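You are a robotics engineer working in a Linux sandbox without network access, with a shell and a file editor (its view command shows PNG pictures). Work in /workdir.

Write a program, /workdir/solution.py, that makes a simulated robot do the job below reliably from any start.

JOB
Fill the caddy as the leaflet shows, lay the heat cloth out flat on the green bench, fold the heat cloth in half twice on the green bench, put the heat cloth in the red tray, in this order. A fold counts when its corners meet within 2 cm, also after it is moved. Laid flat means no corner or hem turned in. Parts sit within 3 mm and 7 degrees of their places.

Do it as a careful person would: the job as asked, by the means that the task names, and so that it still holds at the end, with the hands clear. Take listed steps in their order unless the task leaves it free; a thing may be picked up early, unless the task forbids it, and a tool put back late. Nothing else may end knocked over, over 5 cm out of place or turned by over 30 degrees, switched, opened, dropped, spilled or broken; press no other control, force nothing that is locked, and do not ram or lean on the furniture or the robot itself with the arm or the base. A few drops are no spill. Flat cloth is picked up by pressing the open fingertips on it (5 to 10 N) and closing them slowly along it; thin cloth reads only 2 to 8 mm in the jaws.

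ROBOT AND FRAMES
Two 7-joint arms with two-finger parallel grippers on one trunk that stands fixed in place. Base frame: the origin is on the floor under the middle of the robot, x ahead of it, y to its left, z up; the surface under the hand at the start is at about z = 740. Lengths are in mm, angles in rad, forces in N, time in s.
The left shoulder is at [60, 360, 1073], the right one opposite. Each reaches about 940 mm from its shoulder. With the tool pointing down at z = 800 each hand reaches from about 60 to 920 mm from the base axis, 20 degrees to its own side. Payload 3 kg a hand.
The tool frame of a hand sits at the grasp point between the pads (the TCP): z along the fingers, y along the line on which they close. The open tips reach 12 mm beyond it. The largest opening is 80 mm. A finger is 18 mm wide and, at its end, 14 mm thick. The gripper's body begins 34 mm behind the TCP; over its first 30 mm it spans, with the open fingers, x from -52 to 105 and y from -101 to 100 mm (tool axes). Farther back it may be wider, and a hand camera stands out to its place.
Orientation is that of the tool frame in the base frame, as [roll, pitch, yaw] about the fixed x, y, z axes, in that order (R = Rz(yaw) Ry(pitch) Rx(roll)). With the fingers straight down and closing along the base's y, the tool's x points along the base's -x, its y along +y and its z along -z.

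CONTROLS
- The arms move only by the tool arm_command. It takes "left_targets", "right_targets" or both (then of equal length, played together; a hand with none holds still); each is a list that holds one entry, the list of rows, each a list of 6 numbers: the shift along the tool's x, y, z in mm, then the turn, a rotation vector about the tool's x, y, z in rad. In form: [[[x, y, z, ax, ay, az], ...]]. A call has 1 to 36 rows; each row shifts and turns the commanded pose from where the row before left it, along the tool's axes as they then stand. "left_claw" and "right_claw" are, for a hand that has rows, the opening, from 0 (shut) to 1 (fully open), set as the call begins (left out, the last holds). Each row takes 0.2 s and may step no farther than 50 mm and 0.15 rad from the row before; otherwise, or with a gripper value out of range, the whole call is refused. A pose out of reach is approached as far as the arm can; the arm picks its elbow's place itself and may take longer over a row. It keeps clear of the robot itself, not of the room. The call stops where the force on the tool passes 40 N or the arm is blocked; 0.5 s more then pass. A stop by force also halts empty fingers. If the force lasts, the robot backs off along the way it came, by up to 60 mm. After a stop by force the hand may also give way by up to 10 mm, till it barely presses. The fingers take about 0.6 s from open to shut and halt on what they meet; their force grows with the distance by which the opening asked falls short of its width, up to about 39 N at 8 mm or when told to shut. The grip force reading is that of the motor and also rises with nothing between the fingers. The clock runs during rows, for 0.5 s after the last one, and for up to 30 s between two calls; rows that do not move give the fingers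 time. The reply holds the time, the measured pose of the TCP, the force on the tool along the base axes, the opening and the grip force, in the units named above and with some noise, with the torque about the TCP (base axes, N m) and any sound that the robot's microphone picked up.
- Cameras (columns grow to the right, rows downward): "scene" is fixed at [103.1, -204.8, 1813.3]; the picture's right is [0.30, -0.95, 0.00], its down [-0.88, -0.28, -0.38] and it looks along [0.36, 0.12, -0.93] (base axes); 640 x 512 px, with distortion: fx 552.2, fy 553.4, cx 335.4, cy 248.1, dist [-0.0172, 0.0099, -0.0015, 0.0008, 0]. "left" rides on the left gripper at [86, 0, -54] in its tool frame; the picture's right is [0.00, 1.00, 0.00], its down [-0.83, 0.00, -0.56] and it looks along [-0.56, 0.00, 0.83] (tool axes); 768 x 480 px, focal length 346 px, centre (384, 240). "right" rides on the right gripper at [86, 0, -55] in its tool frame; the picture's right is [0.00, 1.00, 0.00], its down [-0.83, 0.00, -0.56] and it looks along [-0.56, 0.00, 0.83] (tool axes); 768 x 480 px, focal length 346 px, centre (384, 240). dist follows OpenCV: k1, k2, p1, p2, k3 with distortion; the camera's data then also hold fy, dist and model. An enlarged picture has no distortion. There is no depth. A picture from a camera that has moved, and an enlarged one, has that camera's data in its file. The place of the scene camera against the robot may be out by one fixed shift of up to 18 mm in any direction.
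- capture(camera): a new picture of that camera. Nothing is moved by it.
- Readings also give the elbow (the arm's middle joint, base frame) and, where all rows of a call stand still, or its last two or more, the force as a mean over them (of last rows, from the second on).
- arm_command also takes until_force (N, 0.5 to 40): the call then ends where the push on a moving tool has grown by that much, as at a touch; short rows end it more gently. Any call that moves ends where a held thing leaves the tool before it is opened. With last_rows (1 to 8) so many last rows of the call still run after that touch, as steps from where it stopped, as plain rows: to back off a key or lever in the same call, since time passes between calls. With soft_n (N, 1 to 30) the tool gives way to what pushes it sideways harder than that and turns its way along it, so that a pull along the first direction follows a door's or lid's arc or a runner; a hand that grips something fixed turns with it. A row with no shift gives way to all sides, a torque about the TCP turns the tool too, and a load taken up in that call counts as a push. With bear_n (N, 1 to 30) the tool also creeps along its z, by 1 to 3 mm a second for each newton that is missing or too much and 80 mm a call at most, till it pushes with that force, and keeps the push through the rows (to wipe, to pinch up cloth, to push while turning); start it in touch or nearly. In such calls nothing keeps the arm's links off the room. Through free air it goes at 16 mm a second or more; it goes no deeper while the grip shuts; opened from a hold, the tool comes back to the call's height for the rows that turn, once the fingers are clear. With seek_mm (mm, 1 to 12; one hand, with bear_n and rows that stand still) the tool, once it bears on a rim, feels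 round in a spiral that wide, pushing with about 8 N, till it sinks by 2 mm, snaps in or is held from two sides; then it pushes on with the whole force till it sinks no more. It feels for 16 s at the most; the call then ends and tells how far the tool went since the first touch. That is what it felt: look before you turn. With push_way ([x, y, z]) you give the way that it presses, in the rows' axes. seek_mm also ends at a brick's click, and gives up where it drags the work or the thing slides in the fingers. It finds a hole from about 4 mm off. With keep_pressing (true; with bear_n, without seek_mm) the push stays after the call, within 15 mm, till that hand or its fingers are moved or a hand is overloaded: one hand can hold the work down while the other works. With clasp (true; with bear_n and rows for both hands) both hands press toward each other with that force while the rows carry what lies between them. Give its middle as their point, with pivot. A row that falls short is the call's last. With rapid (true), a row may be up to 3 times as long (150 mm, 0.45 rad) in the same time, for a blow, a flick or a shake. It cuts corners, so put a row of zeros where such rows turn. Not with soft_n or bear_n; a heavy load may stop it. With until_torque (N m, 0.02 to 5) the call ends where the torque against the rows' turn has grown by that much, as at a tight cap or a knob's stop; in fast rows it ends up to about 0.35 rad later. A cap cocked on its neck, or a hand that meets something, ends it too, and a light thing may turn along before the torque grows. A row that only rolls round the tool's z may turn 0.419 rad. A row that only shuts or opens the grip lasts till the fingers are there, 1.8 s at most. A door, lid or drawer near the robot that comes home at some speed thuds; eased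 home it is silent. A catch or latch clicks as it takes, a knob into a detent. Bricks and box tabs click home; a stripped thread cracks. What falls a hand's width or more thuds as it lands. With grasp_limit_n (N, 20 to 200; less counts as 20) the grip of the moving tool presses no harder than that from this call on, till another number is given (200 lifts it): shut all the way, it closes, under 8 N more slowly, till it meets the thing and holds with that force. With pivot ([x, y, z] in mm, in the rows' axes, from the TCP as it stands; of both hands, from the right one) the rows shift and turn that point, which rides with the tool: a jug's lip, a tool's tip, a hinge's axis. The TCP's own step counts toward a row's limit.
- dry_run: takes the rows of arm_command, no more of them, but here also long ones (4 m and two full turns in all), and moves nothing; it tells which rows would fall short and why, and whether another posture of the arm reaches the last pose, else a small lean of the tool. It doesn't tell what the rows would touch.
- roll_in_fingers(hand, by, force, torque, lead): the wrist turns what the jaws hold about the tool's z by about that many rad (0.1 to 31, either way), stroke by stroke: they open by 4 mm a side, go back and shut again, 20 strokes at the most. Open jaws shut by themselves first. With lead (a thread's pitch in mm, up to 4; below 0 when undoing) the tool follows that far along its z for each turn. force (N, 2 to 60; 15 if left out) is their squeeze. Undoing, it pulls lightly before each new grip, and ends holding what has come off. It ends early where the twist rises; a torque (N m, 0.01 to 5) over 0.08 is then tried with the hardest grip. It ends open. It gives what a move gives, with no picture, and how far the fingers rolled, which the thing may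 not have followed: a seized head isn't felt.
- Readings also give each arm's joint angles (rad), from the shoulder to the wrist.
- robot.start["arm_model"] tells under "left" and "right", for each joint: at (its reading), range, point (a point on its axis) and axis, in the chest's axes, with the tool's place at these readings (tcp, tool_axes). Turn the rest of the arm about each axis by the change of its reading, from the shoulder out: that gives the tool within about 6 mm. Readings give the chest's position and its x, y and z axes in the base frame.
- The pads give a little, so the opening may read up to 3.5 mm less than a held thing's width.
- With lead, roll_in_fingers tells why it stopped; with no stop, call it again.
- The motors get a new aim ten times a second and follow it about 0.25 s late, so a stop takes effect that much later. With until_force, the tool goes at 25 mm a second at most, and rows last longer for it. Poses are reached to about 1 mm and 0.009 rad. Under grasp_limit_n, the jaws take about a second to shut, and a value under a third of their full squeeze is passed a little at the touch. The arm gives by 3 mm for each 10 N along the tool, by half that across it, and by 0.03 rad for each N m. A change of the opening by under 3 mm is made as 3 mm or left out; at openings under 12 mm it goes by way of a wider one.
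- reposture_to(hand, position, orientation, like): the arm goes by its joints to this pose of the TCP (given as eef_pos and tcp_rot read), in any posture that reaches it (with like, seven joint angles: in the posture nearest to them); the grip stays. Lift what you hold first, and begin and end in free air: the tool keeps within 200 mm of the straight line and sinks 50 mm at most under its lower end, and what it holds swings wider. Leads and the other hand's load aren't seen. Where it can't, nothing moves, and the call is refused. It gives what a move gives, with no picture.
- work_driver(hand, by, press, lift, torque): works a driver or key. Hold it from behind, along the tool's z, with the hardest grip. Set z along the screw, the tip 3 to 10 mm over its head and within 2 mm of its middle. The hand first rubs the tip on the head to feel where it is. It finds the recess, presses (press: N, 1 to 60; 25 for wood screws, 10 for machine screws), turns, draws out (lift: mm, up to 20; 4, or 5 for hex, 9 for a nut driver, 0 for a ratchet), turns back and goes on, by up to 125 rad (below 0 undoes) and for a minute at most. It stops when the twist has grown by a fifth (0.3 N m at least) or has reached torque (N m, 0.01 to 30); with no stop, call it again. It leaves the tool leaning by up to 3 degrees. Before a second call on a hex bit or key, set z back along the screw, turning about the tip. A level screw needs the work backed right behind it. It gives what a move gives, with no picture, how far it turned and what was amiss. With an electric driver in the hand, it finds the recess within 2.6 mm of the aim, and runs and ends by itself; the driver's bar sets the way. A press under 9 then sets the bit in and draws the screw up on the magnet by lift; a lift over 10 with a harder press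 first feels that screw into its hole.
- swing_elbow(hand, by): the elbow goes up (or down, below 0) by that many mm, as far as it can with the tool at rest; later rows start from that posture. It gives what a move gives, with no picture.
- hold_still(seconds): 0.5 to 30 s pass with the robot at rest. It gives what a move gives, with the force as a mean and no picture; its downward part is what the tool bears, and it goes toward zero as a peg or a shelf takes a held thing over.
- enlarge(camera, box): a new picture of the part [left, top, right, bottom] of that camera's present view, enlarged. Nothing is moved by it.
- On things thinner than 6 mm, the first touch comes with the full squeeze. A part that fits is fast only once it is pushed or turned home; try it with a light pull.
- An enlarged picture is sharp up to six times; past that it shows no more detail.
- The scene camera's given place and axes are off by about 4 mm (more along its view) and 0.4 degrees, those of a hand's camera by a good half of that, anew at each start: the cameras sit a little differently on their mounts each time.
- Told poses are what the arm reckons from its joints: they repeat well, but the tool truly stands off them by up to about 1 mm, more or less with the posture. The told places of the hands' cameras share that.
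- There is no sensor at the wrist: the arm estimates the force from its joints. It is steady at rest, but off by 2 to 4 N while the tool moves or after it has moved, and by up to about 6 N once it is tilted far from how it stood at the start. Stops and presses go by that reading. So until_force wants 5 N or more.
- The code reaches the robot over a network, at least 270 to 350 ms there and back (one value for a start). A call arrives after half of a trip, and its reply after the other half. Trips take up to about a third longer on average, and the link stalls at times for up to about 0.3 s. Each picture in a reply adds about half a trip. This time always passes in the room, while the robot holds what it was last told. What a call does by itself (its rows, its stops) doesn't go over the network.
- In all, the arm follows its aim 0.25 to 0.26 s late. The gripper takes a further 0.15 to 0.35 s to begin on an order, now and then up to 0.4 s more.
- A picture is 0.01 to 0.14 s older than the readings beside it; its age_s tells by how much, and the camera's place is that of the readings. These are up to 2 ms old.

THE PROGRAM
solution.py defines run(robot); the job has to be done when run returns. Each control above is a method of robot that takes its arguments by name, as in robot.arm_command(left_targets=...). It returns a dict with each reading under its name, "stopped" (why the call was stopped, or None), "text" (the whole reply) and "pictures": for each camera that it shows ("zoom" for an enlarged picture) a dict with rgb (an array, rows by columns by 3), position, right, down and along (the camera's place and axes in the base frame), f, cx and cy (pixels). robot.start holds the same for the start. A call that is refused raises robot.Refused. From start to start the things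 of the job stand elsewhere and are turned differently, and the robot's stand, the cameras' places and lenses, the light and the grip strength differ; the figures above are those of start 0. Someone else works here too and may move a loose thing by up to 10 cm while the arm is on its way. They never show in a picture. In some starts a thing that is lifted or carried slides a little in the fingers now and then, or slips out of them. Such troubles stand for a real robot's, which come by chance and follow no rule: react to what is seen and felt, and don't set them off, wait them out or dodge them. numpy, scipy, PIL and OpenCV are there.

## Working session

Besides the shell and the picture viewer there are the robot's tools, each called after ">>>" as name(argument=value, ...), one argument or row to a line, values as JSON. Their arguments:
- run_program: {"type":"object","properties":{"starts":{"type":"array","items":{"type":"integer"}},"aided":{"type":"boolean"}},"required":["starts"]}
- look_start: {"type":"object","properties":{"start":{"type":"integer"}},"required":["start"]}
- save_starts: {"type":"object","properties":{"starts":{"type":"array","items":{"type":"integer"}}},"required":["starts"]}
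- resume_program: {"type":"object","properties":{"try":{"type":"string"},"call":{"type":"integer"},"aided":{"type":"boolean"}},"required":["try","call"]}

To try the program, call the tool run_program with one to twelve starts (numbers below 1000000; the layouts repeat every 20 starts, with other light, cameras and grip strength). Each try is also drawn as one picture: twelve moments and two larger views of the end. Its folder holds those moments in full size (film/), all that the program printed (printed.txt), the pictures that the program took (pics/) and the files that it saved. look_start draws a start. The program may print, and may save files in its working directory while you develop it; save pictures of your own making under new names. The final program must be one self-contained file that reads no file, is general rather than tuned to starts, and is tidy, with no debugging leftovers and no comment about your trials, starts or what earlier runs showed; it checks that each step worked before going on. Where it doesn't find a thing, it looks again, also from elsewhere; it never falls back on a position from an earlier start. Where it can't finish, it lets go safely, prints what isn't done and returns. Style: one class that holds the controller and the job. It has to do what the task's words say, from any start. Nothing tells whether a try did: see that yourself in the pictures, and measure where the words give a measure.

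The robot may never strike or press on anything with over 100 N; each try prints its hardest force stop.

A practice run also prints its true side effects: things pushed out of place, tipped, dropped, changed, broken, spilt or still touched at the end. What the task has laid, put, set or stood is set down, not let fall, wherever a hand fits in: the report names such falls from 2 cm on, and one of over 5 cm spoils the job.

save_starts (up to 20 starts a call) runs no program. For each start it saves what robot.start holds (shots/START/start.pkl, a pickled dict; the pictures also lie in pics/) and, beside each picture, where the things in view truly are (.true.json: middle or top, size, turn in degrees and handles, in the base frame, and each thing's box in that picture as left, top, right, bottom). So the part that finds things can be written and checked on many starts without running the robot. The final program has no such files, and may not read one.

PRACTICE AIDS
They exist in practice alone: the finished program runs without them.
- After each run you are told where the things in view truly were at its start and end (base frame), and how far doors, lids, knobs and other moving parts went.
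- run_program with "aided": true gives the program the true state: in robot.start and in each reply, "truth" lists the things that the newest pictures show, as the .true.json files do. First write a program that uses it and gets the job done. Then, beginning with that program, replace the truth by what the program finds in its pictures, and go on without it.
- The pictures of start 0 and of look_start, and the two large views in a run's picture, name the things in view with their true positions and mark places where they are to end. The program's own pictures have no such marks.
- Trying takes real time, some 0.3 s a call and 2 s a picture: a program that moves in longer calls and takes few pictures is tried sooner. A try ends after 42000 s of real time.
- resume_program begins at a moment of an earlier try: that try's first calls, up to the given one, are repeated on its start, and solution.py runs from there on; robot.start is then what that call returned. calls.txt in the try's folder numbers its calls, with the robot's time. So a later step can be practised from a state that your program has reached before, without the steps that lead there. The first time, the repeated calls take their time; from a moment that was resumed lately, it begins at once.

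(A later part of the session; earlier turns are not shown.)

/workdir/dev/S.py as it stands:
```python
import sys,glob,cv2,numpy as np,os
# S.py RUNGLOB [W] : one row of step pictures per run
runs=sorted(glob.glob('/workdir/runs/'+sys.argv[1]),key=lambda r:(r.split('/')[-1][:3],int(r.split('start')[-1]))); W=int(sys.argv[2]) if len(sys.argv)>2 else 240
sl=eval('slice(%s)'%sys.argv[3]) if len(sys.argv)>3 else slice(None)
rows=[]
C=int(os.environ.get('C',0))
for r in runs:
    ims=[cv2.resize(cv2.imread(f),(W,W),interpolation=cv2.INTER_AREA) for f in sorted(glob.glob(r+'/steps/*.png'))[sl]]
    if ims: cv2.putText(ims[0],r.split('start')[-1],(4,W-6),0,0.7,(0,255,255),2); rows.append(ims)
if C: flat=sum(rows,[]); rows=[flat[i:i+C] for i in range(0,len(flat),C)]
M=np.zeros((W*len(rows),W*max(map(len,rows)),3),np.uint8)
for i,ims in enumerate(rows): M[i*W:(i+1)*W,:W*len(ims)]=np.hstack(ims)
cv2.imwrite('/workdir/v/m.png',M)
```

>>> run_program(
  starts=[101,102,103,104,105,106,107,108,109,110,111,112],
  aided=true,
)

```text
start 101: the program ran to its end; ended at 622 s after 293 calls; force stops 0; side effects: none; picture: runs/036_start101/film.png
truly, at the start (base frame, mm): wooden caddy middle [622.0, 442.0, 757.0], turned 170.0 degrees; green stringer tube middle [615.0, 309.0, 797.0], turned -89.0 degrees; red stringer tube middle [674.0, 297.0, 797.0], turned -68.0 degrees; blue stringer tube middle [591.0, 164.0, 797.0], turned -65.0 degrees; black stringer tube middle [718.0, 58.0, 797.0], turned -79.0 degrees; short candle middle [504.0, 272.0, 779.0], turned -123.0 degrees; short candle middle [383.0, 342.0, 779.0], turned -121.0 degrees; candle block middle [603.0, 235.0, 765.0], turned 101.0 degrees; glue bottle middle [425.0, 175.0, 784.0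], turned -49.0 degrees; heat cloth middle [546.0, -106.0, 760.0], its own corners [[539.0, -5.0, 741.0], [491.0, -136.0, 753.0], [505.0, -260.0, 762.0], [667.0, -60.0, 741.0]], 37% lying open; green bench top [670.0, -57.0, 740.0], turned 90.0 degrees; kit tray top [540.0, -435.0, 744.0], turned -90.0 degrees; red tray middle [540.0, -435.0, 755.0], turned -90.0 degrees; leaflet middle [867.0, 215.0, 873.0], turned -89.0 degrees
truly, at the end (base frame, mm): wooden caddy middle [624.0, 442.0, 757.0], turned 169.0 degrees; green stringer tube middle [556.0, 427.0, 805.0], turned -90.0 degrees; red stringer tube middle [680.0, 404.0, 805.0], turned -67.0 degrees; blue stringer tube middle [597.0, 419.0, 805.0], turned -65.0 degrees; black stringer tube middle [639.0, 412.0, 805.0], turned -79.0 degrees; short candle middle [647.0, 466.0, 787.0], turned -101.0 degrees; short candle middle [687.0, 459.0, 787.0], turned -121.0 degrees; candle block middle [610.0, 473.0, 773.0], turned 170.0 degrees; glue bottle middle [569.0, 481.0, 792.0], turned -50.0 degrees; heat cloth middle [582.0, 22.0, 743.0], its own corners [[601.0, 164.0, 741.0], [457.0, 180.0, 751.0], [424.0, -140.0, 741.0], [656.0, -143.0, 741.0]], 77% lying open; green bench top [670.0, -57.0, 740.0], turned 90.0 degrees; kit tray top [540.0, -435.0, 744.0], turned -90.0 degrees; red tray middle [540.0, -435.0, 755.0], turned -90.0 degrees; leaflet middle [867.0, 215.0, 873.0], turned -89.0 degrees

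start 102: the program ran to its end; ended at 1066 s after 449 calls; force stops 0; side effects: none; picture: runs/036_start102/film.png
truly, at the start (base frame, mm): wooden caddy middle [596.0, 366.0, 757.0], turned 86.0 degrees; green stringer tube middle [702.0, 461.0, 797.0], turned -86.0 degrees; red stringer tube middle [698.0, 403.0, 797.0], turned -86.0 degrees; blue stringer tube middle [703.0, 346.0, 797.0], turned -56.0 degrees; black stringer tube middle [728.0, 124.0, 797.0], turned -104.0 degrees; short candle middle [531.0, 549.0, 779.0], turned -94.0 degrees; short candle middle [591.0, 498.0, 779.0], turned -55.0 degrees; candle block middle [506.0, 127.0, 765.0], turned -53.0 degrees; glue bottle middle [572.0, 576.0, 784.0], turned -100.0 degrees; heat cloth middle [589.0, 22.0, 760.0], its own corners [[553.0, 127.0, 747.0], [508.0, 3.0, 746.0], [546.0, -110.0, 741.0], [729.0, 63.0, 741.0]], 34% lying open; green bench top [720.0, 43.0, 740.0], turned 90.0 degrees; kit tray top [590.0, -335.0, 744.0], turned -90.0 degrees; red tray middle [590.0, -335.0, 755.0], turned -90.0 degrees; leaflet middle [875.0, 408.0, 873.0], turned -97.0 degrees
truly, at the end (base frame, mm): wooden caddy middle [596.0, 368.0, 757.0], turned 86.0 degrees; green stringer tube middle [573.0, 433.0, 805.0], turned -85.0 degrees; red stringer tube middle [563.0, 308.0, 805.0], turned -85.0 degrees; blue stringer tube middle [569.0, 392.0, 805.0], turned -55.0 degrees; black stringer tube middle [565.0, 350.0, 805.0], turned -103.0 degrees; short candle middle [618.0, 307.0, 787.0], turned -92.0 degrees; short candle middle [621.0, 346.0, 787.0], turned -143.0 degrees; candle block middle [506.0, 127.0, 765.0], turned -53.0 degrees; glue bottle middle [572.0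, 576.0, 784.0], turned -100.0 degrees; heat cloth middle [593.0, 31.0, 754.0], its own corners [[526.0, 150.0, 748.0], [502.0, -4.0, 755.0], [547.0, -110.0, 741.0], [735.0, 101.0, 741.0]], 41% lying open; green bench top [720.0, 43.0, 740.0], turned 90.0 degrees; kit tray top [590.0, -335.0, 744.0], turned -90.0 degrees; red tray middle [590.0, -335.0, 755.0], turned -90.0 degrees

start 103: the program ran to its end; ended at 714 s after 303 calls; force stops 0; side effects: none; picture: runs/036_start103/film.png
truly, at the start (base frame, mm): wooden caddy middle [455.0, 296.0, 757.0], turned -107.0 degrees; green stringer tube middle [437.0, 440.0, 797.0], turned -109.0 degrees; red stringer tube middle [579.0, 364.0, 797.0], turned -104.0 degrees; blue stringer tube middle [564.0, 216.0, 797.0], turned -107.0 degrees; black stringer tube middle [669.0, 171.0, 797.0], turned -62.0 degrees; short candle middle [345.0, 414.0, 779.0], turned -54.0 degrees; short candle middle [427.0, 501.0, 779.0], turned -60.0 degrees; candle block middle [261.0, 315.0, 765.0], turned -32.0 degrees; glue bottle middle [310.0, 158.0, 784.0], turned 168.0 degrees; heat cloth middle [496.0, 13.0, 762.0], its own corners [[455.0, 98.0, 749.0], [431.0, -33.0, 743.0], [518.0, -133.0, 741.0], [519.0, 81.0, 741.0]], 29% lying open; green bench top [570.0, 43.0, 740.0], turned 90.0 degrees; kit tray top [440.0, -335.0, 744.0], turned -90.0 degrees; leaflet middle [714.0, 423.0, 873.0], turned -91.0 degrees; red tray middle [440.0, -335.0, 755.0], turned -90.0 degrees
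truly, at the end (base frame, mm): wooden caddy middle [457.0, 293.0, 757.0], turned -107.0 degrees; green stringer tube middle [466.0, 224.0, 805.0], turned -113.0 degrees; red stringer tube middle [504.0, 345.0, 805.0], turned -107.0 degrees; blue stringer tube middle [478.0, 264.0, 805.0], turned -109.0 degrees; black stringer tube middle [491.0, 304.0, 805.0], turned -65.0 degrees; short candle middle [448.0, 359.0, 787.0], turned 24.0 degrees; short candle middle [436.0, 320.0, 787.0], turned -98.0 degrees; candle block middle [425.0, 284.0, 773.0], turned -17.0 degrees; glue bottle middle [413.0, 243.0, 792.0], turned 152.0 degrees; heat cloth middle [563.0, -21.0, 743.0], its own corners [[731.0, 140.0, 741.0], [691.0, -156.0, 741.0], [386.0, -180.0, 746.0], [432.0, 148.0, 744.0]], 92% lying open; green bench top [570.0, 43.0, 740.0], turned 90.0 degrees; kit tray top [441.0, -338.0, 744.0], turned -90.0 degrees; red tray middle [441.0, -338.0, 755.0], turned -90.0 degrees

start 104: the program ran to its end; ended at 599 s after 279 calls; force stops 0; side effects: none; picture: runs/036_start104/film.png
truly, at the start (base frame, mm): wooden caddy middle [451.0, 182.0, 757.0], turned 85.0 degrees; green stringer tube middle [710.0, 236.0, 797.0], turned -69.0 degrees; red stringer tube middle [616.0, 190.0, 797.0], turned -118.0 degrees; blue stringer tube middle [639.0, 236.0, 797.0], turned -107.0 degrees; black stringer tube middle [556.0, 89.0, 797.0], turned -58.0 degrees; short candle middle [382.0, 335.0, 779.0], turned -106.0 degrees; short candle middle [522.0, 311.0, 779.0], turned -74.0 degrees; candle block middle [358.0, 236.0, 765.0], turned 84.0 degrees; glue bottle middle [470.0, 465.0, 784.0], turned 47.0 degrees; heat cloth middle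 [550.0, -50.0, 760.0], its own corners [[518.0, 44.0, 748.0], [477.0, -81.0, 742.0], [569.0, -206.0, 741.0], [650.0, 24.0, 741.0]], 32% lying open; green bench top [670.0, -57.0, 740.0], turned 90.0 degrees; kit tray top [540.0, -435.0, 744.0], turned -90.0 degrees; leaflet middle [847.0, 226.0, 873.0], turned -92.0 degrees; red tray middle [540.0, -435.0, 755.0], turned -90.0 degrees
truly, at the end (base frame, mm): wooden caddy middle [451.0, 180.0, 757.0], turned 85.0 degrees; green stringer tube middle [428.0, 245.0, 805.0], turned -68.0 degrees; red stringer tube middle [417.0, 120.0, 805.0], turned -121.0 degrees; blue stringer tube middle [424.0, 204.0, 805.0], turned -107.0 degrees; black stringer tube middle [420.0, 162.0, 805.0], turned -58.0 degrees; short candle middle [476.0, 158.0, 787.0], turned -138.0 degrees; short candle middle [473.0, 118.0, 787.0], turned -74.0 degrees; candle block middle [480.0, 196.0, 773.0], turned 85.0 degrees; glue bottle middle [483.0, 237.0, 792.0], turned 46.0 degrees; heat cloth middle [543.0, -144.0, 753.0], its own corners [[410.0, -58.0, 741.0], [482.0, -108.0, 757.0], [750.0, -171.0, 742.0], [466.0, -82.0, 751.0]], 31% lying open; green bench top [670.0, -57.0, 740.0], turned 90.0 degrees; kit tray top [540.0, -435.0, 744.0], turned -90.0 degrees; red tray middle [540.0, -435.0, 755.0], turned -90.0 degrees

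start 105: the program ran to its end; ended at 628 s after 287 calls; force stops 0; side effects: none; picture: runs/036_start105/film.png
truly, at the start (base frame, mm): wooden caddy middle [531.0, 165.0, 757.0], turned 81.0 degrees; green stringer tube middle [609.0, 420.0, 797.0], turned -71.0 degrees; red stringer tube middle [621.0, 305.0, 797.0], turned -116.0 degrees; blue stringer tube middle [691.0, 158.0, 797.0], turned -70.0 degrees; black stringer tube middle [665.0, 112.0, 797.0], turned -74.0 degrees; short candle middle [464.0, 464.0, 779.0], turned -91.0 degrees; short candle middle [431.0, 255.0, 779.0], turned -122.0 degrees; candle block middle [650.0, 478.0, 765.0], turned 20.0 degrees; glue bottle middle [556.0, 418.0, 784.0], turned -143.0 degrees; heat cloth middle [563.0, -28.0, 759.0], its own corners [[559.0, 71.0, 750.0], [470.0, -30.0, 741.0], [527.0, -172.0, 741.0], [660.0, -26.0, 741.0]], 38% lying open; green bench top [670.0, -7.0, 740.0], turned 90.0 degrees; kit tray top [540.0, -385.0, 744.0], turned -90.0 degrees; red tray middle [540.0, -385.0, 755.0], turned -90.0 degrees; leaflet middle [833.0, 195.0, 873.0], turned -88.0 degrees
truly, at the end (base frame, mm): wooden caddy middle [532.0, 165.0, 757.0], turned 82.0 degrees; green stringer tube middle [513.0, 231.0, 805.0], turned -71.0 degrees; red stringer tube middle [495.0, 106.0, 805.0], turned -115.0 degrees; blue stringer tube middle [508.0, 190.0, 805.0], turned -69.0 degrees; black stringer tube middle [502.0, 148.0, 805.0], turned -74.0 degrees; short candle middle [551.0, 101.0, 787.0], turned -88.0 degrees; short candle middle [557.0, 142.0, 787.0], turned -62.0 degrees; candle block middle [563.0, 180.0, 773.0], turned -8.0 degrees; glue bottle middle [569.0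, 220.0, 792.0], turned -141.0 degrees; heat cloth middle [549.0, -60.0, 746.0], its own corners [[452.0, 119.0, 790.0], [377.0, -171.0, 756.0], [634.0, -260.0, 741.0], [542.0, 40.0, 741.0]], 69% lying open; green bench top [670.0, -7.0, 740.0], turned 90.0 degrees; kit tray top [540.0, -385.0, 744.0], turned -90.0 degrees; red tray middle [540.0, -385.0, 755.0], turned -90.0 degrees

start 106: the program ran to its end; ended at 612 s after 270 calls; force stops 1, the hardest at 40 N; side effects: none; picture: runs/036_start106/film.png
truly, at the start (base frame, mm): wooden caddy middle [446.0, 227.0, 757.0], turned -84.0 degrees; green stringer tube middle [590.0, 392.0, 797.0], turned -123.0 degrees; red stringer tube middle [572.0, 202.0, 797.0], turned -84.0 degrees; blue stringer tube middle [609.0, 295.0, 797.0], turned -84.0 degrees; black stringer tube middle [630.0, 222.0, 797.0], turned -128.0 degrees; short candle middle [398.0, 441.0, 779.0], turned -66.0 degrees; short candle middle [311.0, 361.0, 779.0], turned -79.0 degrees; candle block middle [589.0, 520.0, 765.0], turned -144.0 degrees; glue bottle middle [323.0, 151.0, 784.0], turned 113.0 degrees; heat cloth middle [581.0, -35.0, 758.0], its own corners [[565.0, 28.0, 741.0], [535.0, -104.0, 752.0], [598.0, -187.0, 741.0], [690.0, 72.0, 741.0]], 37% lying open; green bench top [620.0, -7.0, 740.0], turned 90.0 degrees; kit tray top [490.0, -385.0, 744.0], turned -90.0 degrees; red tray middle [490.0, -385.0, 755.0], turned -90.0 degrees; leaflet middle [806.0, 272.0, 873.0], turned -97.0 degrees
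truly, at the end (base frame, mm): wooden caddy middle [447.0, 228.0, 757.0], turned -84.0 degrees; green stringer tube middle [482.0, 168.0, 805.0], turned -121.0 degrees; red stringer tube middle [468.0, 293.0, 805.0], turned -82.0 degrees; blue stringer tube middle [477.0, 209.0, 805.0], turned -83.0 degrees; black stringer tube middle [473.0, 251.0, 805.0], turned -128.0 degrees; short candle middle [417.0, 243.0, 787.0], turned -122.0 degrees; short candle middle [413.0, 284.0, 787.0], turned 143.0 degrees; candle block middle [421.0, 206.0, 773.0], turned -174.0 degrees; glue bottle middle [427.0, 166.0, 792.0], turned 114.0 degrees; heat cloth middle [498.0, -94.0, 748.0], its own corners [[335.0, 3.0, 741.0], [412.0, -42.0, 746.0], [658.0, -243.0, 767.0], [453.0, -126.0, 741.0]], 41% lying open; green bench top [620.0, -7.0, 740.0], turned 90.0 degrees; kit tray top [490.0, -385.0, 744.0], turned -90.0 degrees; red tray middle [490.0, -385.0, 755.0], turned -90.0 degrees

start 107: the program ran to its end; ended at 688 s after 296 calls; force stops 0; side effects: kit tray was pushed out of place; picture: runs/036_start107/film.png
truly, at the start (base frame, mm): wooden caddy middle [425.0, 160.0, 757.0], turned -64.0 degrees; green stringer tube middle [485.0, 374.0, 797.0], turned -63.0 degrees; red stringer tube middle [594.0, 285.0, 797.0], turned -114.0 degrees; blue stringer tube middle [574.0, 229.0, 797.0], turned -60.0 degrees; black stringer tube middle [554.0, 113.0, 797.0], turned -92.0 degrees; short candle middle [424.0, 359.0, 779.0], turned -79.0 degrees; short candle middle [279.0, 314.0, 779.0], turned -125.0 degrees; candle block middle [618.0, 75.0, 765.0], turned 82.0 degrees; glue bottle middle [508.0, 303.0, 784.0], turned 15.0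 degrees; heat cloth middle [498.0, -114.0, 763.0], its own corners [[503.0, -34.0, 741.0], [423.0, -134.0, 741.0], [492.0, -257.0, 741.0], [569.0, -38.0, 741.0]], 26% lying open; green bench top [570.0, -57.0, 740.0], turned 90.0 degrees; kit tray top [440.0, -435.0, 744.0], turned -90.0 degrees; leaflet middle [774.0, 292.0, 873.0], turned -85.0 degrees; red tray middle [440.0, -435.0, 755.0], turned -90.0 degrees
truly, at the end (base frame, mm): wooden caddy middle [426.0, 162.0, 757.0], turned -64.0 degrees; green stringer tube middle [479.0, 117.0, 805.0], turned -63.0 degrees; red stringer tube middle [424.0, 231.0, 805.0], turned -112.0 degrees; blue stringer tube middle [461.0, 155.0, 805.0], turned -58.0 degrees; black stringer tube middle [442.0, 193.0, 805.0], turned -93.0 degrees; short candle middle [392.0, 166.0, 787.0], turned -128.0 degrees; short candle middle [375.0, 203.0, 787.0], turned 142.0 degrees; candle block middle [409.0, 132.0, 773.0], turned 116.0 degrees; glue bottle middle [427.0, 96.0, 792.0], turned 16.0 degrees; heat cloth middle [412.0, -121.0, 744.0], its own corners [[374.0, 114.0, 741.0], [535.0, -114.0, 741.0], [341.0, -306.0, 757.0], [564.0, -143.0, 751.0]], 52% lying open; green bench top [570.0, -57.0, 740.0], turned 90.0 degrees; kit tray top [480.0, -361.0, 744.0], turned -61.0 degrees; red tray middle [480.0, -361.0, 755.0], turned -61.0 degrees

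start 108: the program ran to its end; ended at 712 s after 302 calls; force stops 1, the hardest at 97 N; side effects: kit tray was pushed out of place; picture: runs/036_start108/film.png
truly, at the start (base frame, mm): wooden caddy middle [492.0, 326.0, 757.0], turned -89.0 degrees; green stringer tube middle [668.0, 486.0, 797.0], turned -87.0 degrees; red stringer tube middle [721.0, 427.0, 797.0], turned -87.0 degrees; blue stringer tube middle [665.0, 398.0, 797.0], turned -61.0 degrees; black stringer tube middle [650.0, 316.0, 797.0], turned -108.0 degrees; short candle middle [441.0, 580.0, 779.0], turned -115.0 degrees; short candle middle [352.0, 464.0, 779.0], turned -64.0 degrees; candle block middle [693.0, 231.0, 765.0], turned -144.0 degrees; glue bottle middle [551.0, 538.0, 784.0], turned -169.0 degrees; heat cloth middle [561.0, 25.0, 758.0], its own corners [[534.0, 115.0, 741.0], [492.0, -28.0, 741.0], [585.0, -119.0, 741.0], [669.0, 106.0, 741.0]], 33% lying open; green bench top [670.0, 93.0, 740.0], turned 90.0 degrees; kit tray top [540.0, -285.0, 744.0], turned -90.0 degrees; red tray middle [540.0, -285.0, 755.0], turned -90.0 degrees
truly, at the end (base frame, mm): wooden caddy middle [494.0, 328.0, 757.0], turned -89.0 degrees; green stringer tube middle [524.0, 265.0, 805.0], turned -85.0 degrees; red stringer tube middle [522.0, 392.0, 805.0], turned -86.0 degrees; blue stringer tube middle [523.0, 307.0, 805.0], turned -61.0 degrees; black stringer tube middle [522.0, 349.0, 805.0], turned -108.0 degrees; short candle middle [465.0, 387.0, 787.0], turned -110.0 degrees; short candle middle [465.0, 347.0, 787.0], turned -153.0 degrees; candle block middle [466.0, 308.0, 773.0], turned 179.0 degrees; glue bottle middle [467.0, 268.0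, 792.0], turned -168.0 degrees; heat cloth middle [549.0, 55.0, 757.0], its own corners [[608.0, -6.0, 761.0], [404.0, -50.0, 774.0], [517.0, -15.0, 745.0], [701.0, 132.0, 747.0]], 37% lying open; green bench top [670.0, 93.0, 740.0], turned 90.0 degrees; kit tray top [510.0, -7.0, 744.0], turned -165.0 degrees; red tray middle [510.0, -7.0, 755.0], turned -165.0 degrees

start 109: the program ran to its end; ended at 600 s after 310 calls; force stops 0; side effects: none; picture: runs/036_start109/film.png
truly, at the start (base frame, mm): wooden caddy middle [580.0, 441.0, 757.0], turned 126.0 degrees; green stringer tube middle [741.0, 433.0, 797.0], turned -65.0 degrees; red stringer tube middle [730.0, 391.0, 797.0], turned -91.0 degrees; blue stringer tube middle [643.0, 192.0, 797.0], turned -107.0 degrees; black stringer tube middle [755.0, 119.0, 797.0], turned -72.0 degrees; short candle middle [447.0, 496.0, 779.0], turned -93.0 degrees; short candle middle [440.0, 378.0, 779.0], turned -80.0 degrees; candle block middle [577.0, 227.0, 765.0], turned -7.0 degrees; glue bottle middle [508.0, 84.0, 784.0], turned -35.0 degrees; heat cloth middle [610.0, 59.0, 759.0], its own corners [[569.0, 108.0, 741.0], [542.0, 26.0, 744.0], [646.0, -66.0, 741.0], [699.0, 174.0, 741.0]], 32% lying open; green bench top [720.0, 43.0, 740.0], turned 90.0 degrees; kit tray top [590.0, -335.0, 744.0], turned -90.0 degrees; red tray middle [590.0, -335.0, 755.0], turned -90.0 degrees; leaflet middle [911.0, 369.0, 873.0], turned -88.0 degrees
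truly, at the end (base frame, mm): wooden caddy middle [580.0, 441.0, 757.0], turned 126.0 degrees; green stringer tube middle [769.0, 376.0, 751.0], turned 27.0 degrees; red stringer tube middle [593.0, 374.0, 805.0], turned -91.0 degrees; blue stringer tube middle [545.0, 442.0, 805.0], turned -108.0 degrees; black stringer tube middle [570.0, 408.0, 805.0], turned -72.0 degrees; short candle middle [447.0, 496.0, 779.0], turned -93.0 degrees; short candle middle [440.0, 378.0, 779.0], turned -80.0 degrees; candle block middle [577.0, 227.0, 765.0], turned -7.0 degrees; glue bottle middle [508.0, 84.0, 784.0], turned -35.0 degrees; heat cloth middle [610.0, 59.0, 759.0], its own corners [[569.0, 108.0, 741.0], [542.0, 26.0, 744.0], [646.0, -66.0, 741.0], [699.0, 174.0, 741.0]], 32% lying open; green bench top [720.0, 43.0, 740.0], turned 90.0 degrees; kit tray top [590.0, -335.0, 744.0], turned -90.0 degrees; leaflet middle [911.0, 369.0, 873.0], turned -88.0 degrees; red tray middle [590.0, -335.0, 755.0], turned -90.0 degrees

start 110: the program ran to its end; ended at 604 s after 276 calls; force stops 0; side effects: none; picture: runs/036_start110/film.png
truly, at the start (base frame, mm): wooden caddy middle [469.0, 394.0, 757.0], turned 88.0 degrees; green stringer tube middle [564.0, 405.0, 797.0], turned -91.0 degrees; red stringer tube middle [566.0, 348.0, 797.0], turned -87.0 degrees; blue stringer tube middle [515.0, 185.0, 797.0], turned -56.0 degrees; black stringer tube middle [507.0, 238.0, 797.0], turned -64.0 degrees; short candle middle [290.0, 386.0, 779.0], turned -112.0 degrees; short candle middle [366.0, 433.0, 779.0], turned -116.0 degrees; candle block middle [412.0, 204.0, 765.0], turned -146.0 degrees; glue bottle middle [269.0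, 276.0, 784.0], turned 101.0 degrees; heat cloth middle [508.0, -64.0, 759.0], its own corners [[496.0, -2.0, 741.0], [446.0, -122.0, 747.0], [509.0, -206.0, 741.0], [565.0, 8.0, 741.0]], 30% lying open; green bench top [570.0, -7.0, 740.0], turned 90.0 degrees; kit tray top [440.0, -385.0, 744.0], turned -90.0 degrees; leaflet middle [708.0, 362.0, 873.0], turned -87.0 degrees; red tray middle [440.0, -385.0, 755.0], turned -90.0 degrees
truly, at the end (base frame, mm): wooden caddy middle [471.0, 395.0, 757.0], turned 87.0 degrees; red stringer tube middle [439.0, 334.0, 805.0], turned -89.0 degrees; blue stringer tube middle [444.0, 418.0, 805.0], turned -60.0 degrees; black stringer tube middle [442.0, 375.0, 805.0], turned -63.0 degrees; short candle middle [495.0, 334.0, 787.0], turned -115.0 degrees; short candle middle [498.0, 374.0, 787.0], turned -114.0 degrees; candle block middle [500.0, 412.0, 773.0], turned 177.0 degrees; heat cloth middle [591.0, -109.0, 752.0], its own corners [[458.0, 3.0, 741.0], [574.0, -25.0, 785.0], [620.0, -174.0, 768.0], [514.0, -113.0, 752.0]], 30% lying open; green bench top [570.0, -7.0, 740.0], turned 90.0 degrees; kit tray top [440.0, -385.0, 744.0], turned -90.0 degrees; red tray middle [440.0, -385.0, 755.0], turned -90.0 degrees

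start 111: the program ran to its end; ended at 657 s after 291 calls; force stops 1, the hardest at 62 N; side effects: none; picture: runs/036_start111/film.png
truly, at the start (base frame, mm): wooden caddy middle [476.0, 293.0, 757.0], turned -123.0 degrees; green stringer tube middle [583.0, 456.0, 797.0], turned -56.0 degrees; red stringer tube middle [595.0, 357.0, 797.0], turned -89.0 degrees; blue stringer tube middle [632.0, 309.0, 797.0], turned -107.0 degrees; black stringer tube middle [658.0, 125.0, 797.0], turned -72.0 degrees; short candle middle [480.0, 460.0, 779.0], turned -117.0 degrees; short candle middle [384.0, 448.0, 779.0], turned -62.0 degrees; candle block middle [486.0, 511.0, 765.0], turned 169.0 degrees; glue bottle middle [303.0, 305.0, 784.0], turned 95.0 degrees; heat cloth middle [565.0, -33.0, 759.0], its own corners [[544.0, 47.0, 741.0], [512.0, -82.0, 743.0], [588.0, -185.0, 741.0], [664.0, 34.0, 741.0]], 37% lying open; green bench top [620.0, 43.0, 740.0], turned 90.0 degrees; kit tray top [490.0, -335.0, 744.0], turned -90.0 degrees; leaflet middle [787.0, 378.0, 873.0], turned -83.0 degrees; red tray middle [490.0, -335.0, 755.0], turned -90.0 degrees
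truly, at the end (base frame, mm): wooden caddy middle [478.0, 296.0, 757.0], turned -124.0 degrees; green stringer tube middle [466.0, 228.0, 805.0], turned -55.0 degrees; red stringer tube middle [536.0, 332.0, 805.0], turned -93.0 degrees; blue stringer tube middle [489.0, 263.0, 805.0], turned -106.0 degrees; black stringer tube middle [512.0, 298.0, 805.0], turned -71.0 degrees; short candle middle [465.0, 327.0, 787.0], turned -176.0 degrees; short candle middle [488.0, 361.0, 787.0], turned -68.0 degrees; candle block middle [444.0, 295.0, 773.0], turned 147.0 degrees; glue bottle middle [422.0, 262.0, 792.0], turned -26.0 degrees; heat cloth middle [547.0, 2.0, 743.0], its own corners [[407.0, 189.0, 741.0], [387.0, -129.0, 753.0], [685.0, -185.0, 747.0], [650.0, 125.0, 744.0]], 87% lying open; green bench top [620.0, 43.0, 740.0], turned 90.0 degrees; kit tray top [490.0, -335.0, 744.0], turned -90.0 degrees; red tray middle [490.0, -335.0, 755.0], turned -90.0 degrees

start 112: the program ran to its end; ended at 698 s after 334 calls; force stops 0; side effects: none; picture: runs/036_start112/film.png
truly, at the start (base frame, mm): wooden caddy middle [473.0, 296.0, 757.0], turned -10.0 degrees; green stringer tube middle [582.0, 468.0, 797.0], turned -111.0 degrees; red stringer tube middle [610.0, 372.0, 797.0], turned -72.0 degrees; blue stringer tube middle [611.0, 309.0, 797.0], turned -105.0 degrees; black stringer tube middle [621.0, 246.0, 797.0], turned -100.0 degrees; short candle middle [458.0, 558.0, 779.0], turned -105.0 degrees; short candle middle [402.0, 422.0, 779.0], turned -64.0 degrees; candle block middle [449.0, 185.0, 765.0], turned 178.0 degrees; glue bottle middle [509.0, 158.0, 784.0], turned -104.0 degrees; heat cloth middle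 [556.0, -5.0, 760.0], its own corners [[575.0, 80.0, 741.0], [473.0, -22.0, 741.0], [504.0, -140.0, 741.0], [664.0, 49.0, 769.0]], 31% lying open; green bench top [620.0, 43.0, 740.0], turned 90.0 degrees; kit tray top [490.0, -335.0, 744.0], turned -90.0 degrees; leaflet middle [751.0, 257.0, 873.0], turned -91.0 degrees; red tray middle [490.0, -335.0, 755.0], turned -90.0 degrees
truly, at the end (base frame, mm): wooden caddy middle [471.0, 291.0, 757.0], turned -14.0 degrees; green stringer tube middle [539.0, 304.0, 805.0], turned -115.0 degrees; red stringer tube middle [416.0, 334.0, 805.0], turned -76.0 degrees; blue stringer tube middle [499.0, 314.0, 805.0], turned -106.0 degrees; black stringer tube middle [457.0, 324.0, 805.0], turned -103.0 degrees; short candle middle [406.0, 278.0, 787.0], turned -103.0 degrees; short candle middle [446.0, 269.0, 787.0], turned -103.0 degrees; candle block middle [483.0, 259.0, 773.0], turned -14.0 degrees; glue bottle middle [524.0, 250.0, 792.0], turned -106.0 degrees; heat cloth middle [516.0, -41.0, 751.0], its own corners [[448.0, -15.0, 742.0], [408.0, 75.0, 741.0], [459.0, 31.0, 749.0], [598.0, -134.0, 772.0]], 36% lying open; green bench top [620.0, 43.0, 740.0], turned 90.0 degrees; kit tray top [490.0, -335.0, 744.0], turned -90.0 degrees; red tray middle [490.0, -335.0, 755.0], turned -90.0 degrees
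```

```bash
cd /workdir; python dev/S.py '036_start10[1-6]' 250; for r in runs/036_*; do echo $r $(grep -c STEP $r/log.txt) $(grep -h UNFINISHED $r/log.txt); done
```

```text
runs/036_start101 7 [622] UNFINISHED the cloth could not be laid flat
runs/036_start102 0 [1065] UNFINISHED the block part could not be put in the caddy
runs/036_start103 7 [713] UNFINISHED the cloth could not be laid flat
runs/036_start104 7 [598] UNFINISHED the cloth could not be laid flat
runs/036_start105 7 [627] UNFINISHED the cloth could not be laid flat
runs/036_start106 7 [611] UNFINISHED the cloth could not be laid flat
runs/036_start107 7 [688] UNFINISHED the cloth could not be laid flat
runs/036_start108 7 [711] UNFINISHED the cloth could not be laid flat
runs/036_start109 0 [599] UNFINISHED the green part could not be put in the caddy
runs/036_start110 7 [603] UNFINISHED the cloth could not be laid flat
runs/036_start111 7 [656] UNFINISHED the cloth could not be laid flat
runs/036_start112 7 [697] UNFINISHED the cloth could not be laid flat
```

View /workdir/v/m.png

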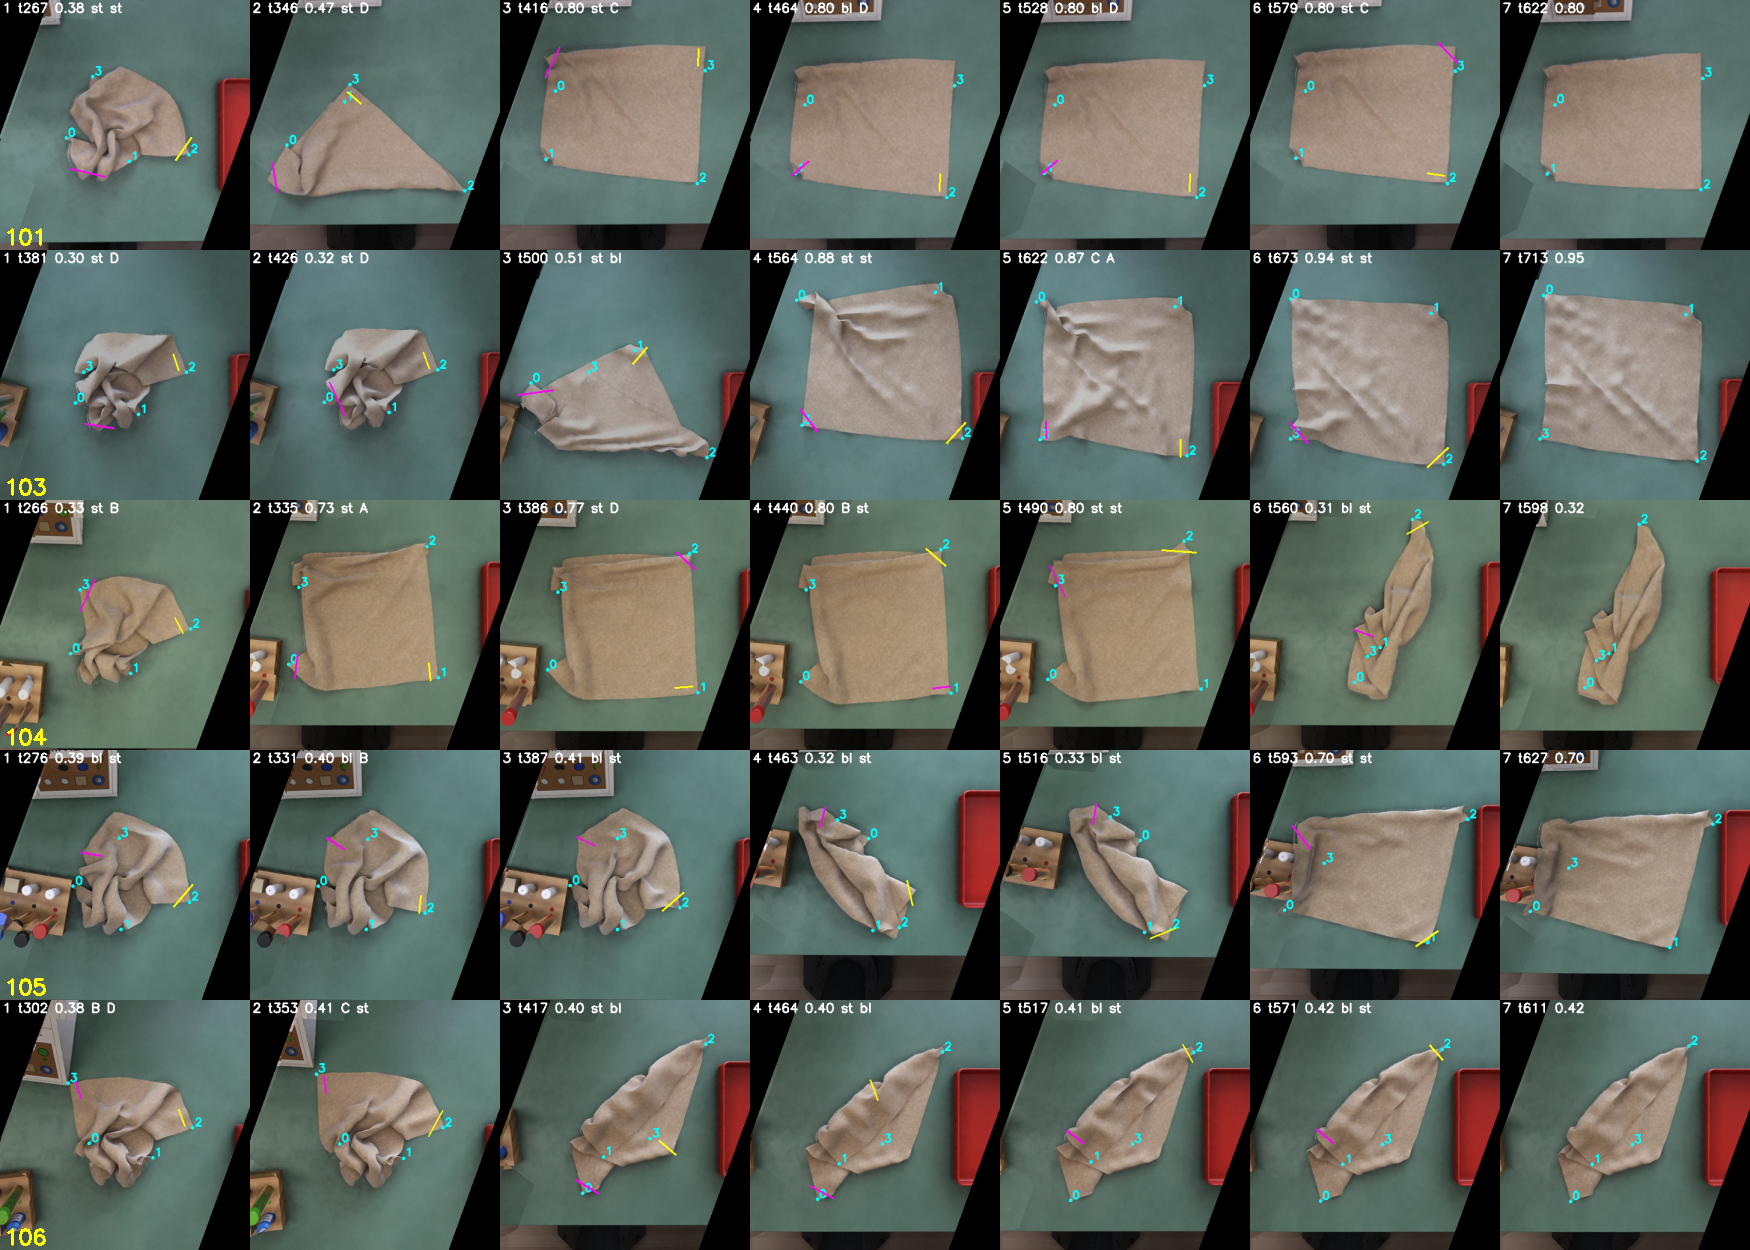

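```bash
cd /workdir && cat > dev/pstat.py <<'EOF'
import sys,glob,re,collections
st=collections.defaultdict(list)
for r in sorted(glob.glob('/workdir/runs/'+sys.argv[1])):
    kinds=None; step=0
    for l in open(r+'/log.txt'):
        if ' STEP ' in l: step=int(l.split()[2])
        if ' kinds ' in l: kinds=eval(l[l.index('{'):].replace('np.str_',''))
        if ' pressed ' in l: pr={p[0]:p for p in eval(l[l.index(' [')+1:])}
        if ' pinch [' in l:
            for h,z,w,g in eval(l[l.index(' [')+1:]): st[kinds[h]].append((r[-3:],step,h[0],pr[h][1],z,w,g,pr[h][3][0]))
for k,v in sorted(st.items()):
    print(k,sum(x[5]>0.9 and x[6]>2.5 for x in v),'/',len(v))
    if len(sys.argv)>2:
        print('   ',' | '.join(f"{x[0]}.{x[1]}{x[2]} {x[3]-752:.1f}>{x[4]-752:.1f} w{x[5]} g{x[6]:.0f}" for x in v))
EOF
python dev/pstat.py '036*' v
```

```text
A 1 / 5
    103.5r 5.6>2.3 w0.0 g26 | 104.2r 4.5>2.7 w0.0 g26 | 108.4r 4.9>2.6 w0.0 g17 | 110.1r 7.3>2.2 w0.0 g27 | 111.4l 5.9>4.5 w2.1 g22
B 1 / 7
    104.1r 5.4>2.7 w0.0 g27 | 104.4l 7.7>2.6 w0.0 g26 | 105.2r 4.1>2.3 w0.0 g18 | 107.3r 3.3>1.9 w0.0 g30 | 110.3r 4.1>2.5 w0.0 g29 | 111.1r 4.3>4.5 w1.6 g22 | 111.5r 2.3>2.1 w0.0 g17
C 2 / 6
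    101.3r 7.0>3.5 w0.0 g19 | 101.6r 6.2>1.9 w0.0 g20 | 103.5l 5.2>4.3 w0.0 g23 | 106.2l 5.2>4.8 w8.1 g4 | 107.2r 2.5>1.6 w0.0 g32 | 108.4l 3.8>2.8 w1.9 g24
D 4 / 12
    101.2r 3.5>3.2 w0.0 g20 | 101.4r 5.1>3.7 w0.0 g19 | 101.5r 4.2>2.0 w0.0 g21 | 103.1r 2.3>2.0 w2.0 g26 | 103.2r 6.8>2.6 w0.0 g26 | 104.3r 2.9>2.2 w2.1 g34 | 107.5r 2.5>1.6 w0.0 g34 | 108.1r 6.1>2.5 w0.0 g20 | 108.2r 6.7>2.2 w0.0 g20 | 108.2l 2.1>2.0 w1.7 g25 | 111.5l 3.1>2.3 w2.1 g17 | 111.6l 9.8>4.4 w0.0 g16
blunt 8 / 25
    101.4l 12.7>11.4 w0.0 g20 | 101.5l 13.4>2.9 w0.0 g21 | 103.3r 6.8>5.9 w2.3 g33 | 104.6l 28.6>3.5 w0.0 g26 | 105.1l 25.9>9.5 w0.0 g19 | 105.2l 13.3>9.9 w0.0 g18 | 105.3l 6.5>3.4 w0.0 g17 | 105.4l 21.3>12.6 w1.6 g23 | 105.5l 12.0>10.0 w1.8 g22 | 106.3r 9.4>7.5 w1.9 g22 | 106.4r 31.3>12.9 w1.9 g22 | 106.5l 41.2>15.3 w0.0 g17 | 106.6l 30.7>14.6 w0.0 g17 | 107.4r 20.9>1.9 w0.0 g33 | 107.5l 38.1>8.2 w1.7 g43 | 107.6l 7.2>2.8 w0.0 g30 | 108.5r 23.9>6.8 w0.0 g19 | 108.6r 20.4>6.9 w0.0 g20 | 110.2l 31.6>28.9 w0.0 g28 | 110.4l 35.3>28.5 w0.0 g29 | 110.5r 23.6>8.9 w1.7 g37 | 110.6r 16.8>5.5 w1.7 g37 | 111.1l 55.8>51.1 w0.0 g17 | 111.2l 30.0>20.9 w0.0 g17 | 112.1l 45.5>38.1 w0.0 g29
retry 32 / 80
    101.1l 61.1>35.1 w1.9 g26 | 101.2r 4.0>3.7 w2.6 g5 | 101.3r 6.7>4.0 w0.0 g13 | 101.3l 19.7>17.1 w0.0 g18 | 101.4r 4.5>2.5 w0.0 g21 | 101.4l 12.9>11.5 w0.0 g18 | 101.5r 6.2>3.5 w0.0 g20 | 101.5l 14.9>12.6 w0.0 g20 | 101.6r 7.9>5.4 w0.0 g20 | 103.2r 3.1>2.2 w2.6 g7 | 103.2l 50.9>9.9 w2.3 g5 | 103.4r 10.4>4.9 w0.0 g25 | 103.4l 2.4>1.8 w2.3 g14 | 103.5r 6.3>2.1 w0.0 g24 | 103.5l 4.3>4.3 w2.9 g5 | 103.6r 5.8>2.3 w2.9 g6 | 103.6l 12.2>2.6 w0.0 g26 | 104.1r 4.0>6.9 w2.1 g34 | 104.1l 14.4>6.0 w1.8 g34 | 104.2r 5.2>2.6 w0.0 g25 | 104.2l 19.5>16.5 w0.0 g25 | 104.3l 12.8>9.9 w0.0 g24 | 104.4l 6.0>3.6 w0.0 g25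 | 104.5r 11.8>8.4 w1.8 g34 | 104.5l 14.4>7.0 w0.0 g27 | 105.1l 25.8>19.9 w0.0 g18 | 105.2r 1.8>1.6 w3.1 g23 | 105.2l 13.2>1.9 w0.0 g18 | 105.3r 9.0>8.5 w2.9 g5 | 105.3l 5.1>3.1 w2.2 g23 | 105.4r 12.8>9.1 w0.0 g18 | 105.6r 14.6>9.5 w0.0 g17 | 105.6l 33.0>30.4 w0.0 g18 | 106.1r 2.6>2.3 w3.0 g4 | 106.1l 9.8>4.2 w0.0 g17 | 106.4l 8.8>2.5 w0.0 g17 | 106.5l 40.1>38.3 w0.0 g16 | 106.6l 31.0>29.3 w0.0 g17 | 107.1r 5.3>1.4 w0.0 g23 | 107.1l 56.6>27.9 w1.7 g42 | 107.2r 3.0>1.5 w0.0 g30 | 107.2l 27.9>3.8 w1.7 g43 | 107.3r 2.2>1.3 w0.0 g29 | 107.3l 11.8>4.1 w2.7 g5 | 107.4r 21.8>1.8 w0.0 g31 | 107.4l 4.8>3.8 w2.7 g6 | 107.5r 2.2>1.4 w2.4 g14 | 107.6l 7.7>3.1 w0.0 g1 | 108.1r 5.8>6.2 w2.1 g25 | 108.2r 2.2>2.2 w2.7 g4 | 108.3r 8.8>8.2 w5.0 g26 | 108.3l 2.7>2.1 w2.9 g5 | 108.4r 2.2>2.3 w5.2 g5 | 108.5r 22.4>17.2 w0.0 g19 | 108.6r 17.8>11.5 w0.0 g19 | 110.1r 6.4>4.3 w2.2 g37 | 110.1l 55.8>29.0 w0.0 g26 | 110.2r 10.5>2.5 w0.0 g28 | 110.2l 28.8>23.8 w0.0 g27 | 110.3r 3.4>2.4 w2.4 g37 | 110.3l 47.9>12.2 w0.0 g28 | 110.4r 5.5>2.3 w2.6 g15 | 110.4l 33.2>28.2 w0.0 g28 | 110.5l 6.7>3.1 w0.0 g28 | 110.6l 5.9>4.0 w0.0 g28 | 111.1l 55.8>17.6 w0.0 g16 | 111.2l 29.4>27.2 w1.6 g22 | 111.3r 14.6>11.5 w0.0 g16 | 111.3l 7.3>4.8 w0.0 g15 | 111.4r 7.2>5.2 w1.9 g22 | 111.5r 2.7>2.0 w0.0 g16 | 111.6l 4.9>4.3 w3.3 g3 | 112.1r 10.2>1.5 w0.0 g29 | 112.1l 45.9>10.1 w0.0 g27 | 112.2r 6.2>2.8 w0.0 g26 | 112.3r 4.0>1.6 w2.9 g4 | 112.4l 22.6>3.0 w0.0 g29 | 112.4r 11.3>2.8 w0.6 g1 | 112.6l 7.4>3.4 w0.0 g29 | 112.6r 6.8>3.9 w2.6 g8
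straddle 16 / 61
    101.1r 16.4>11.7 w1.9 g26 | 101.1l 60.5>51.1 w0.0 g18 | 101.2l 6.9>6.0 w1.9 g26 | 101.3l 19.6>18.3 w0.0 g16 | 101.6l 6.0>4.7 w1.5 g24 | 103.1l 51.2>41.0 w0.0 g23 | 103.2l 50.5>48.4 w0.0 g25 | 103.3l 7.3>5.0 w2.3 g14 | 103.4r 22.7>12.6 w0.0 g25 | 103.4l 2.2>1.9 w0.0 g26 | 103.6r 8.2>5.7 w0.0 g26 | 103.6l 12.4>3.2 w0.0 g25 | 104.1l 12.2>7.9 w0.0 g23 | 104.2l 20.4>18.1 w0.0 g26 | 104.3l 14.8>4.7 w0.0 g26 | 104.4r 5.7>2.9 w2.5 g34 | 104.5r 18.6>16.1 w0.0 g26 | 104.5l 14.7>10.6 w0.0 g25 | 104.6r 14.0>2.9 w0.0 g26 | 105.1r 3.4>1.8 w1.6 g23 | 105.3r 10.1>2.3 w0.0 g17 | 105.4r 14.1>2.6 w0.0 g16 | 105.5r 12.8>3.3 w1.8 g22 | 105.6r 14.5>10.8 w0.0 g17 | 105.6l 35.1>30.0 w0.0 g17 | 106.2r 5.9>2.8 w2.6 g6 | 106.3l 12.5>7.6 w0.0 g15 | 106.4l 10.0>2.0 w0.0 g17 | 106.5r 18.2>13.4 w1.9 g22 | 106.6r 16.3>9.4 w1.9 g22 | 107.1r 4.2>1.4 w0.0 g33 | 107.1l 52.9>50.9 w0.0 g33 | 107.2l 28.4>26.3 w0.0 g33 | 107.3l 14.6>12.4 w0.0 g33 | 107.4l 5.6>2.3 w0.0 g33 | 107.6r 17.8>18.1 w5.4 g43 | 108.1l 9.2>3.4 w1.7 g25 | 108.3r 29.3>31.7 w0.0 g20 | 108.3l 3.7>1.9 w0.0 g20 | 108.5l 16.4>11.1 w1.7 g25 | 108.6l 14.7>9.6 w1.9 g25 | 110.1l 57.1>53.4 w0.0 g28 | 110.2r 11.9>7.8 w0.0 g28 | 110.3l 49.9>46.9 w0.0 g28 | 110.4r 8.6>5.8 w0.0 g26 | 110.5l 9.5>2.2 w0.0 g29 | 110.6l 6.7>2.2 w0.0 g29 | 111.2r 8.5>2.8 w2.2 g22 | 111.3r 18.3>2.0 w0.0 g17 | 111.3l 3.4>2.1 w0.0 g17 | 111.4r 7.4>2.6 w0.0 g18 | 111.6r 6.0>2.2 w2.8 g22 | 112.1r 7.1>3.1 w0.0 g27 | 112.2r 7.0>3.1 w0.0 g26 | 112.3r 7.2>1.9 w0.0 g28 | 112.4l 23.4>21.6 w0.0 g29 | 112.4r 9.8>4.6 w0.0 g27 | 112.5r 17.4>5.5 w0.0 g29 | 112.5l 9.5>7.1 w0.0 g28 | 112.6l 10.6>8.3 w0.0 g22 | 112.6r 8.2>4.7 w0.0 g28
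```

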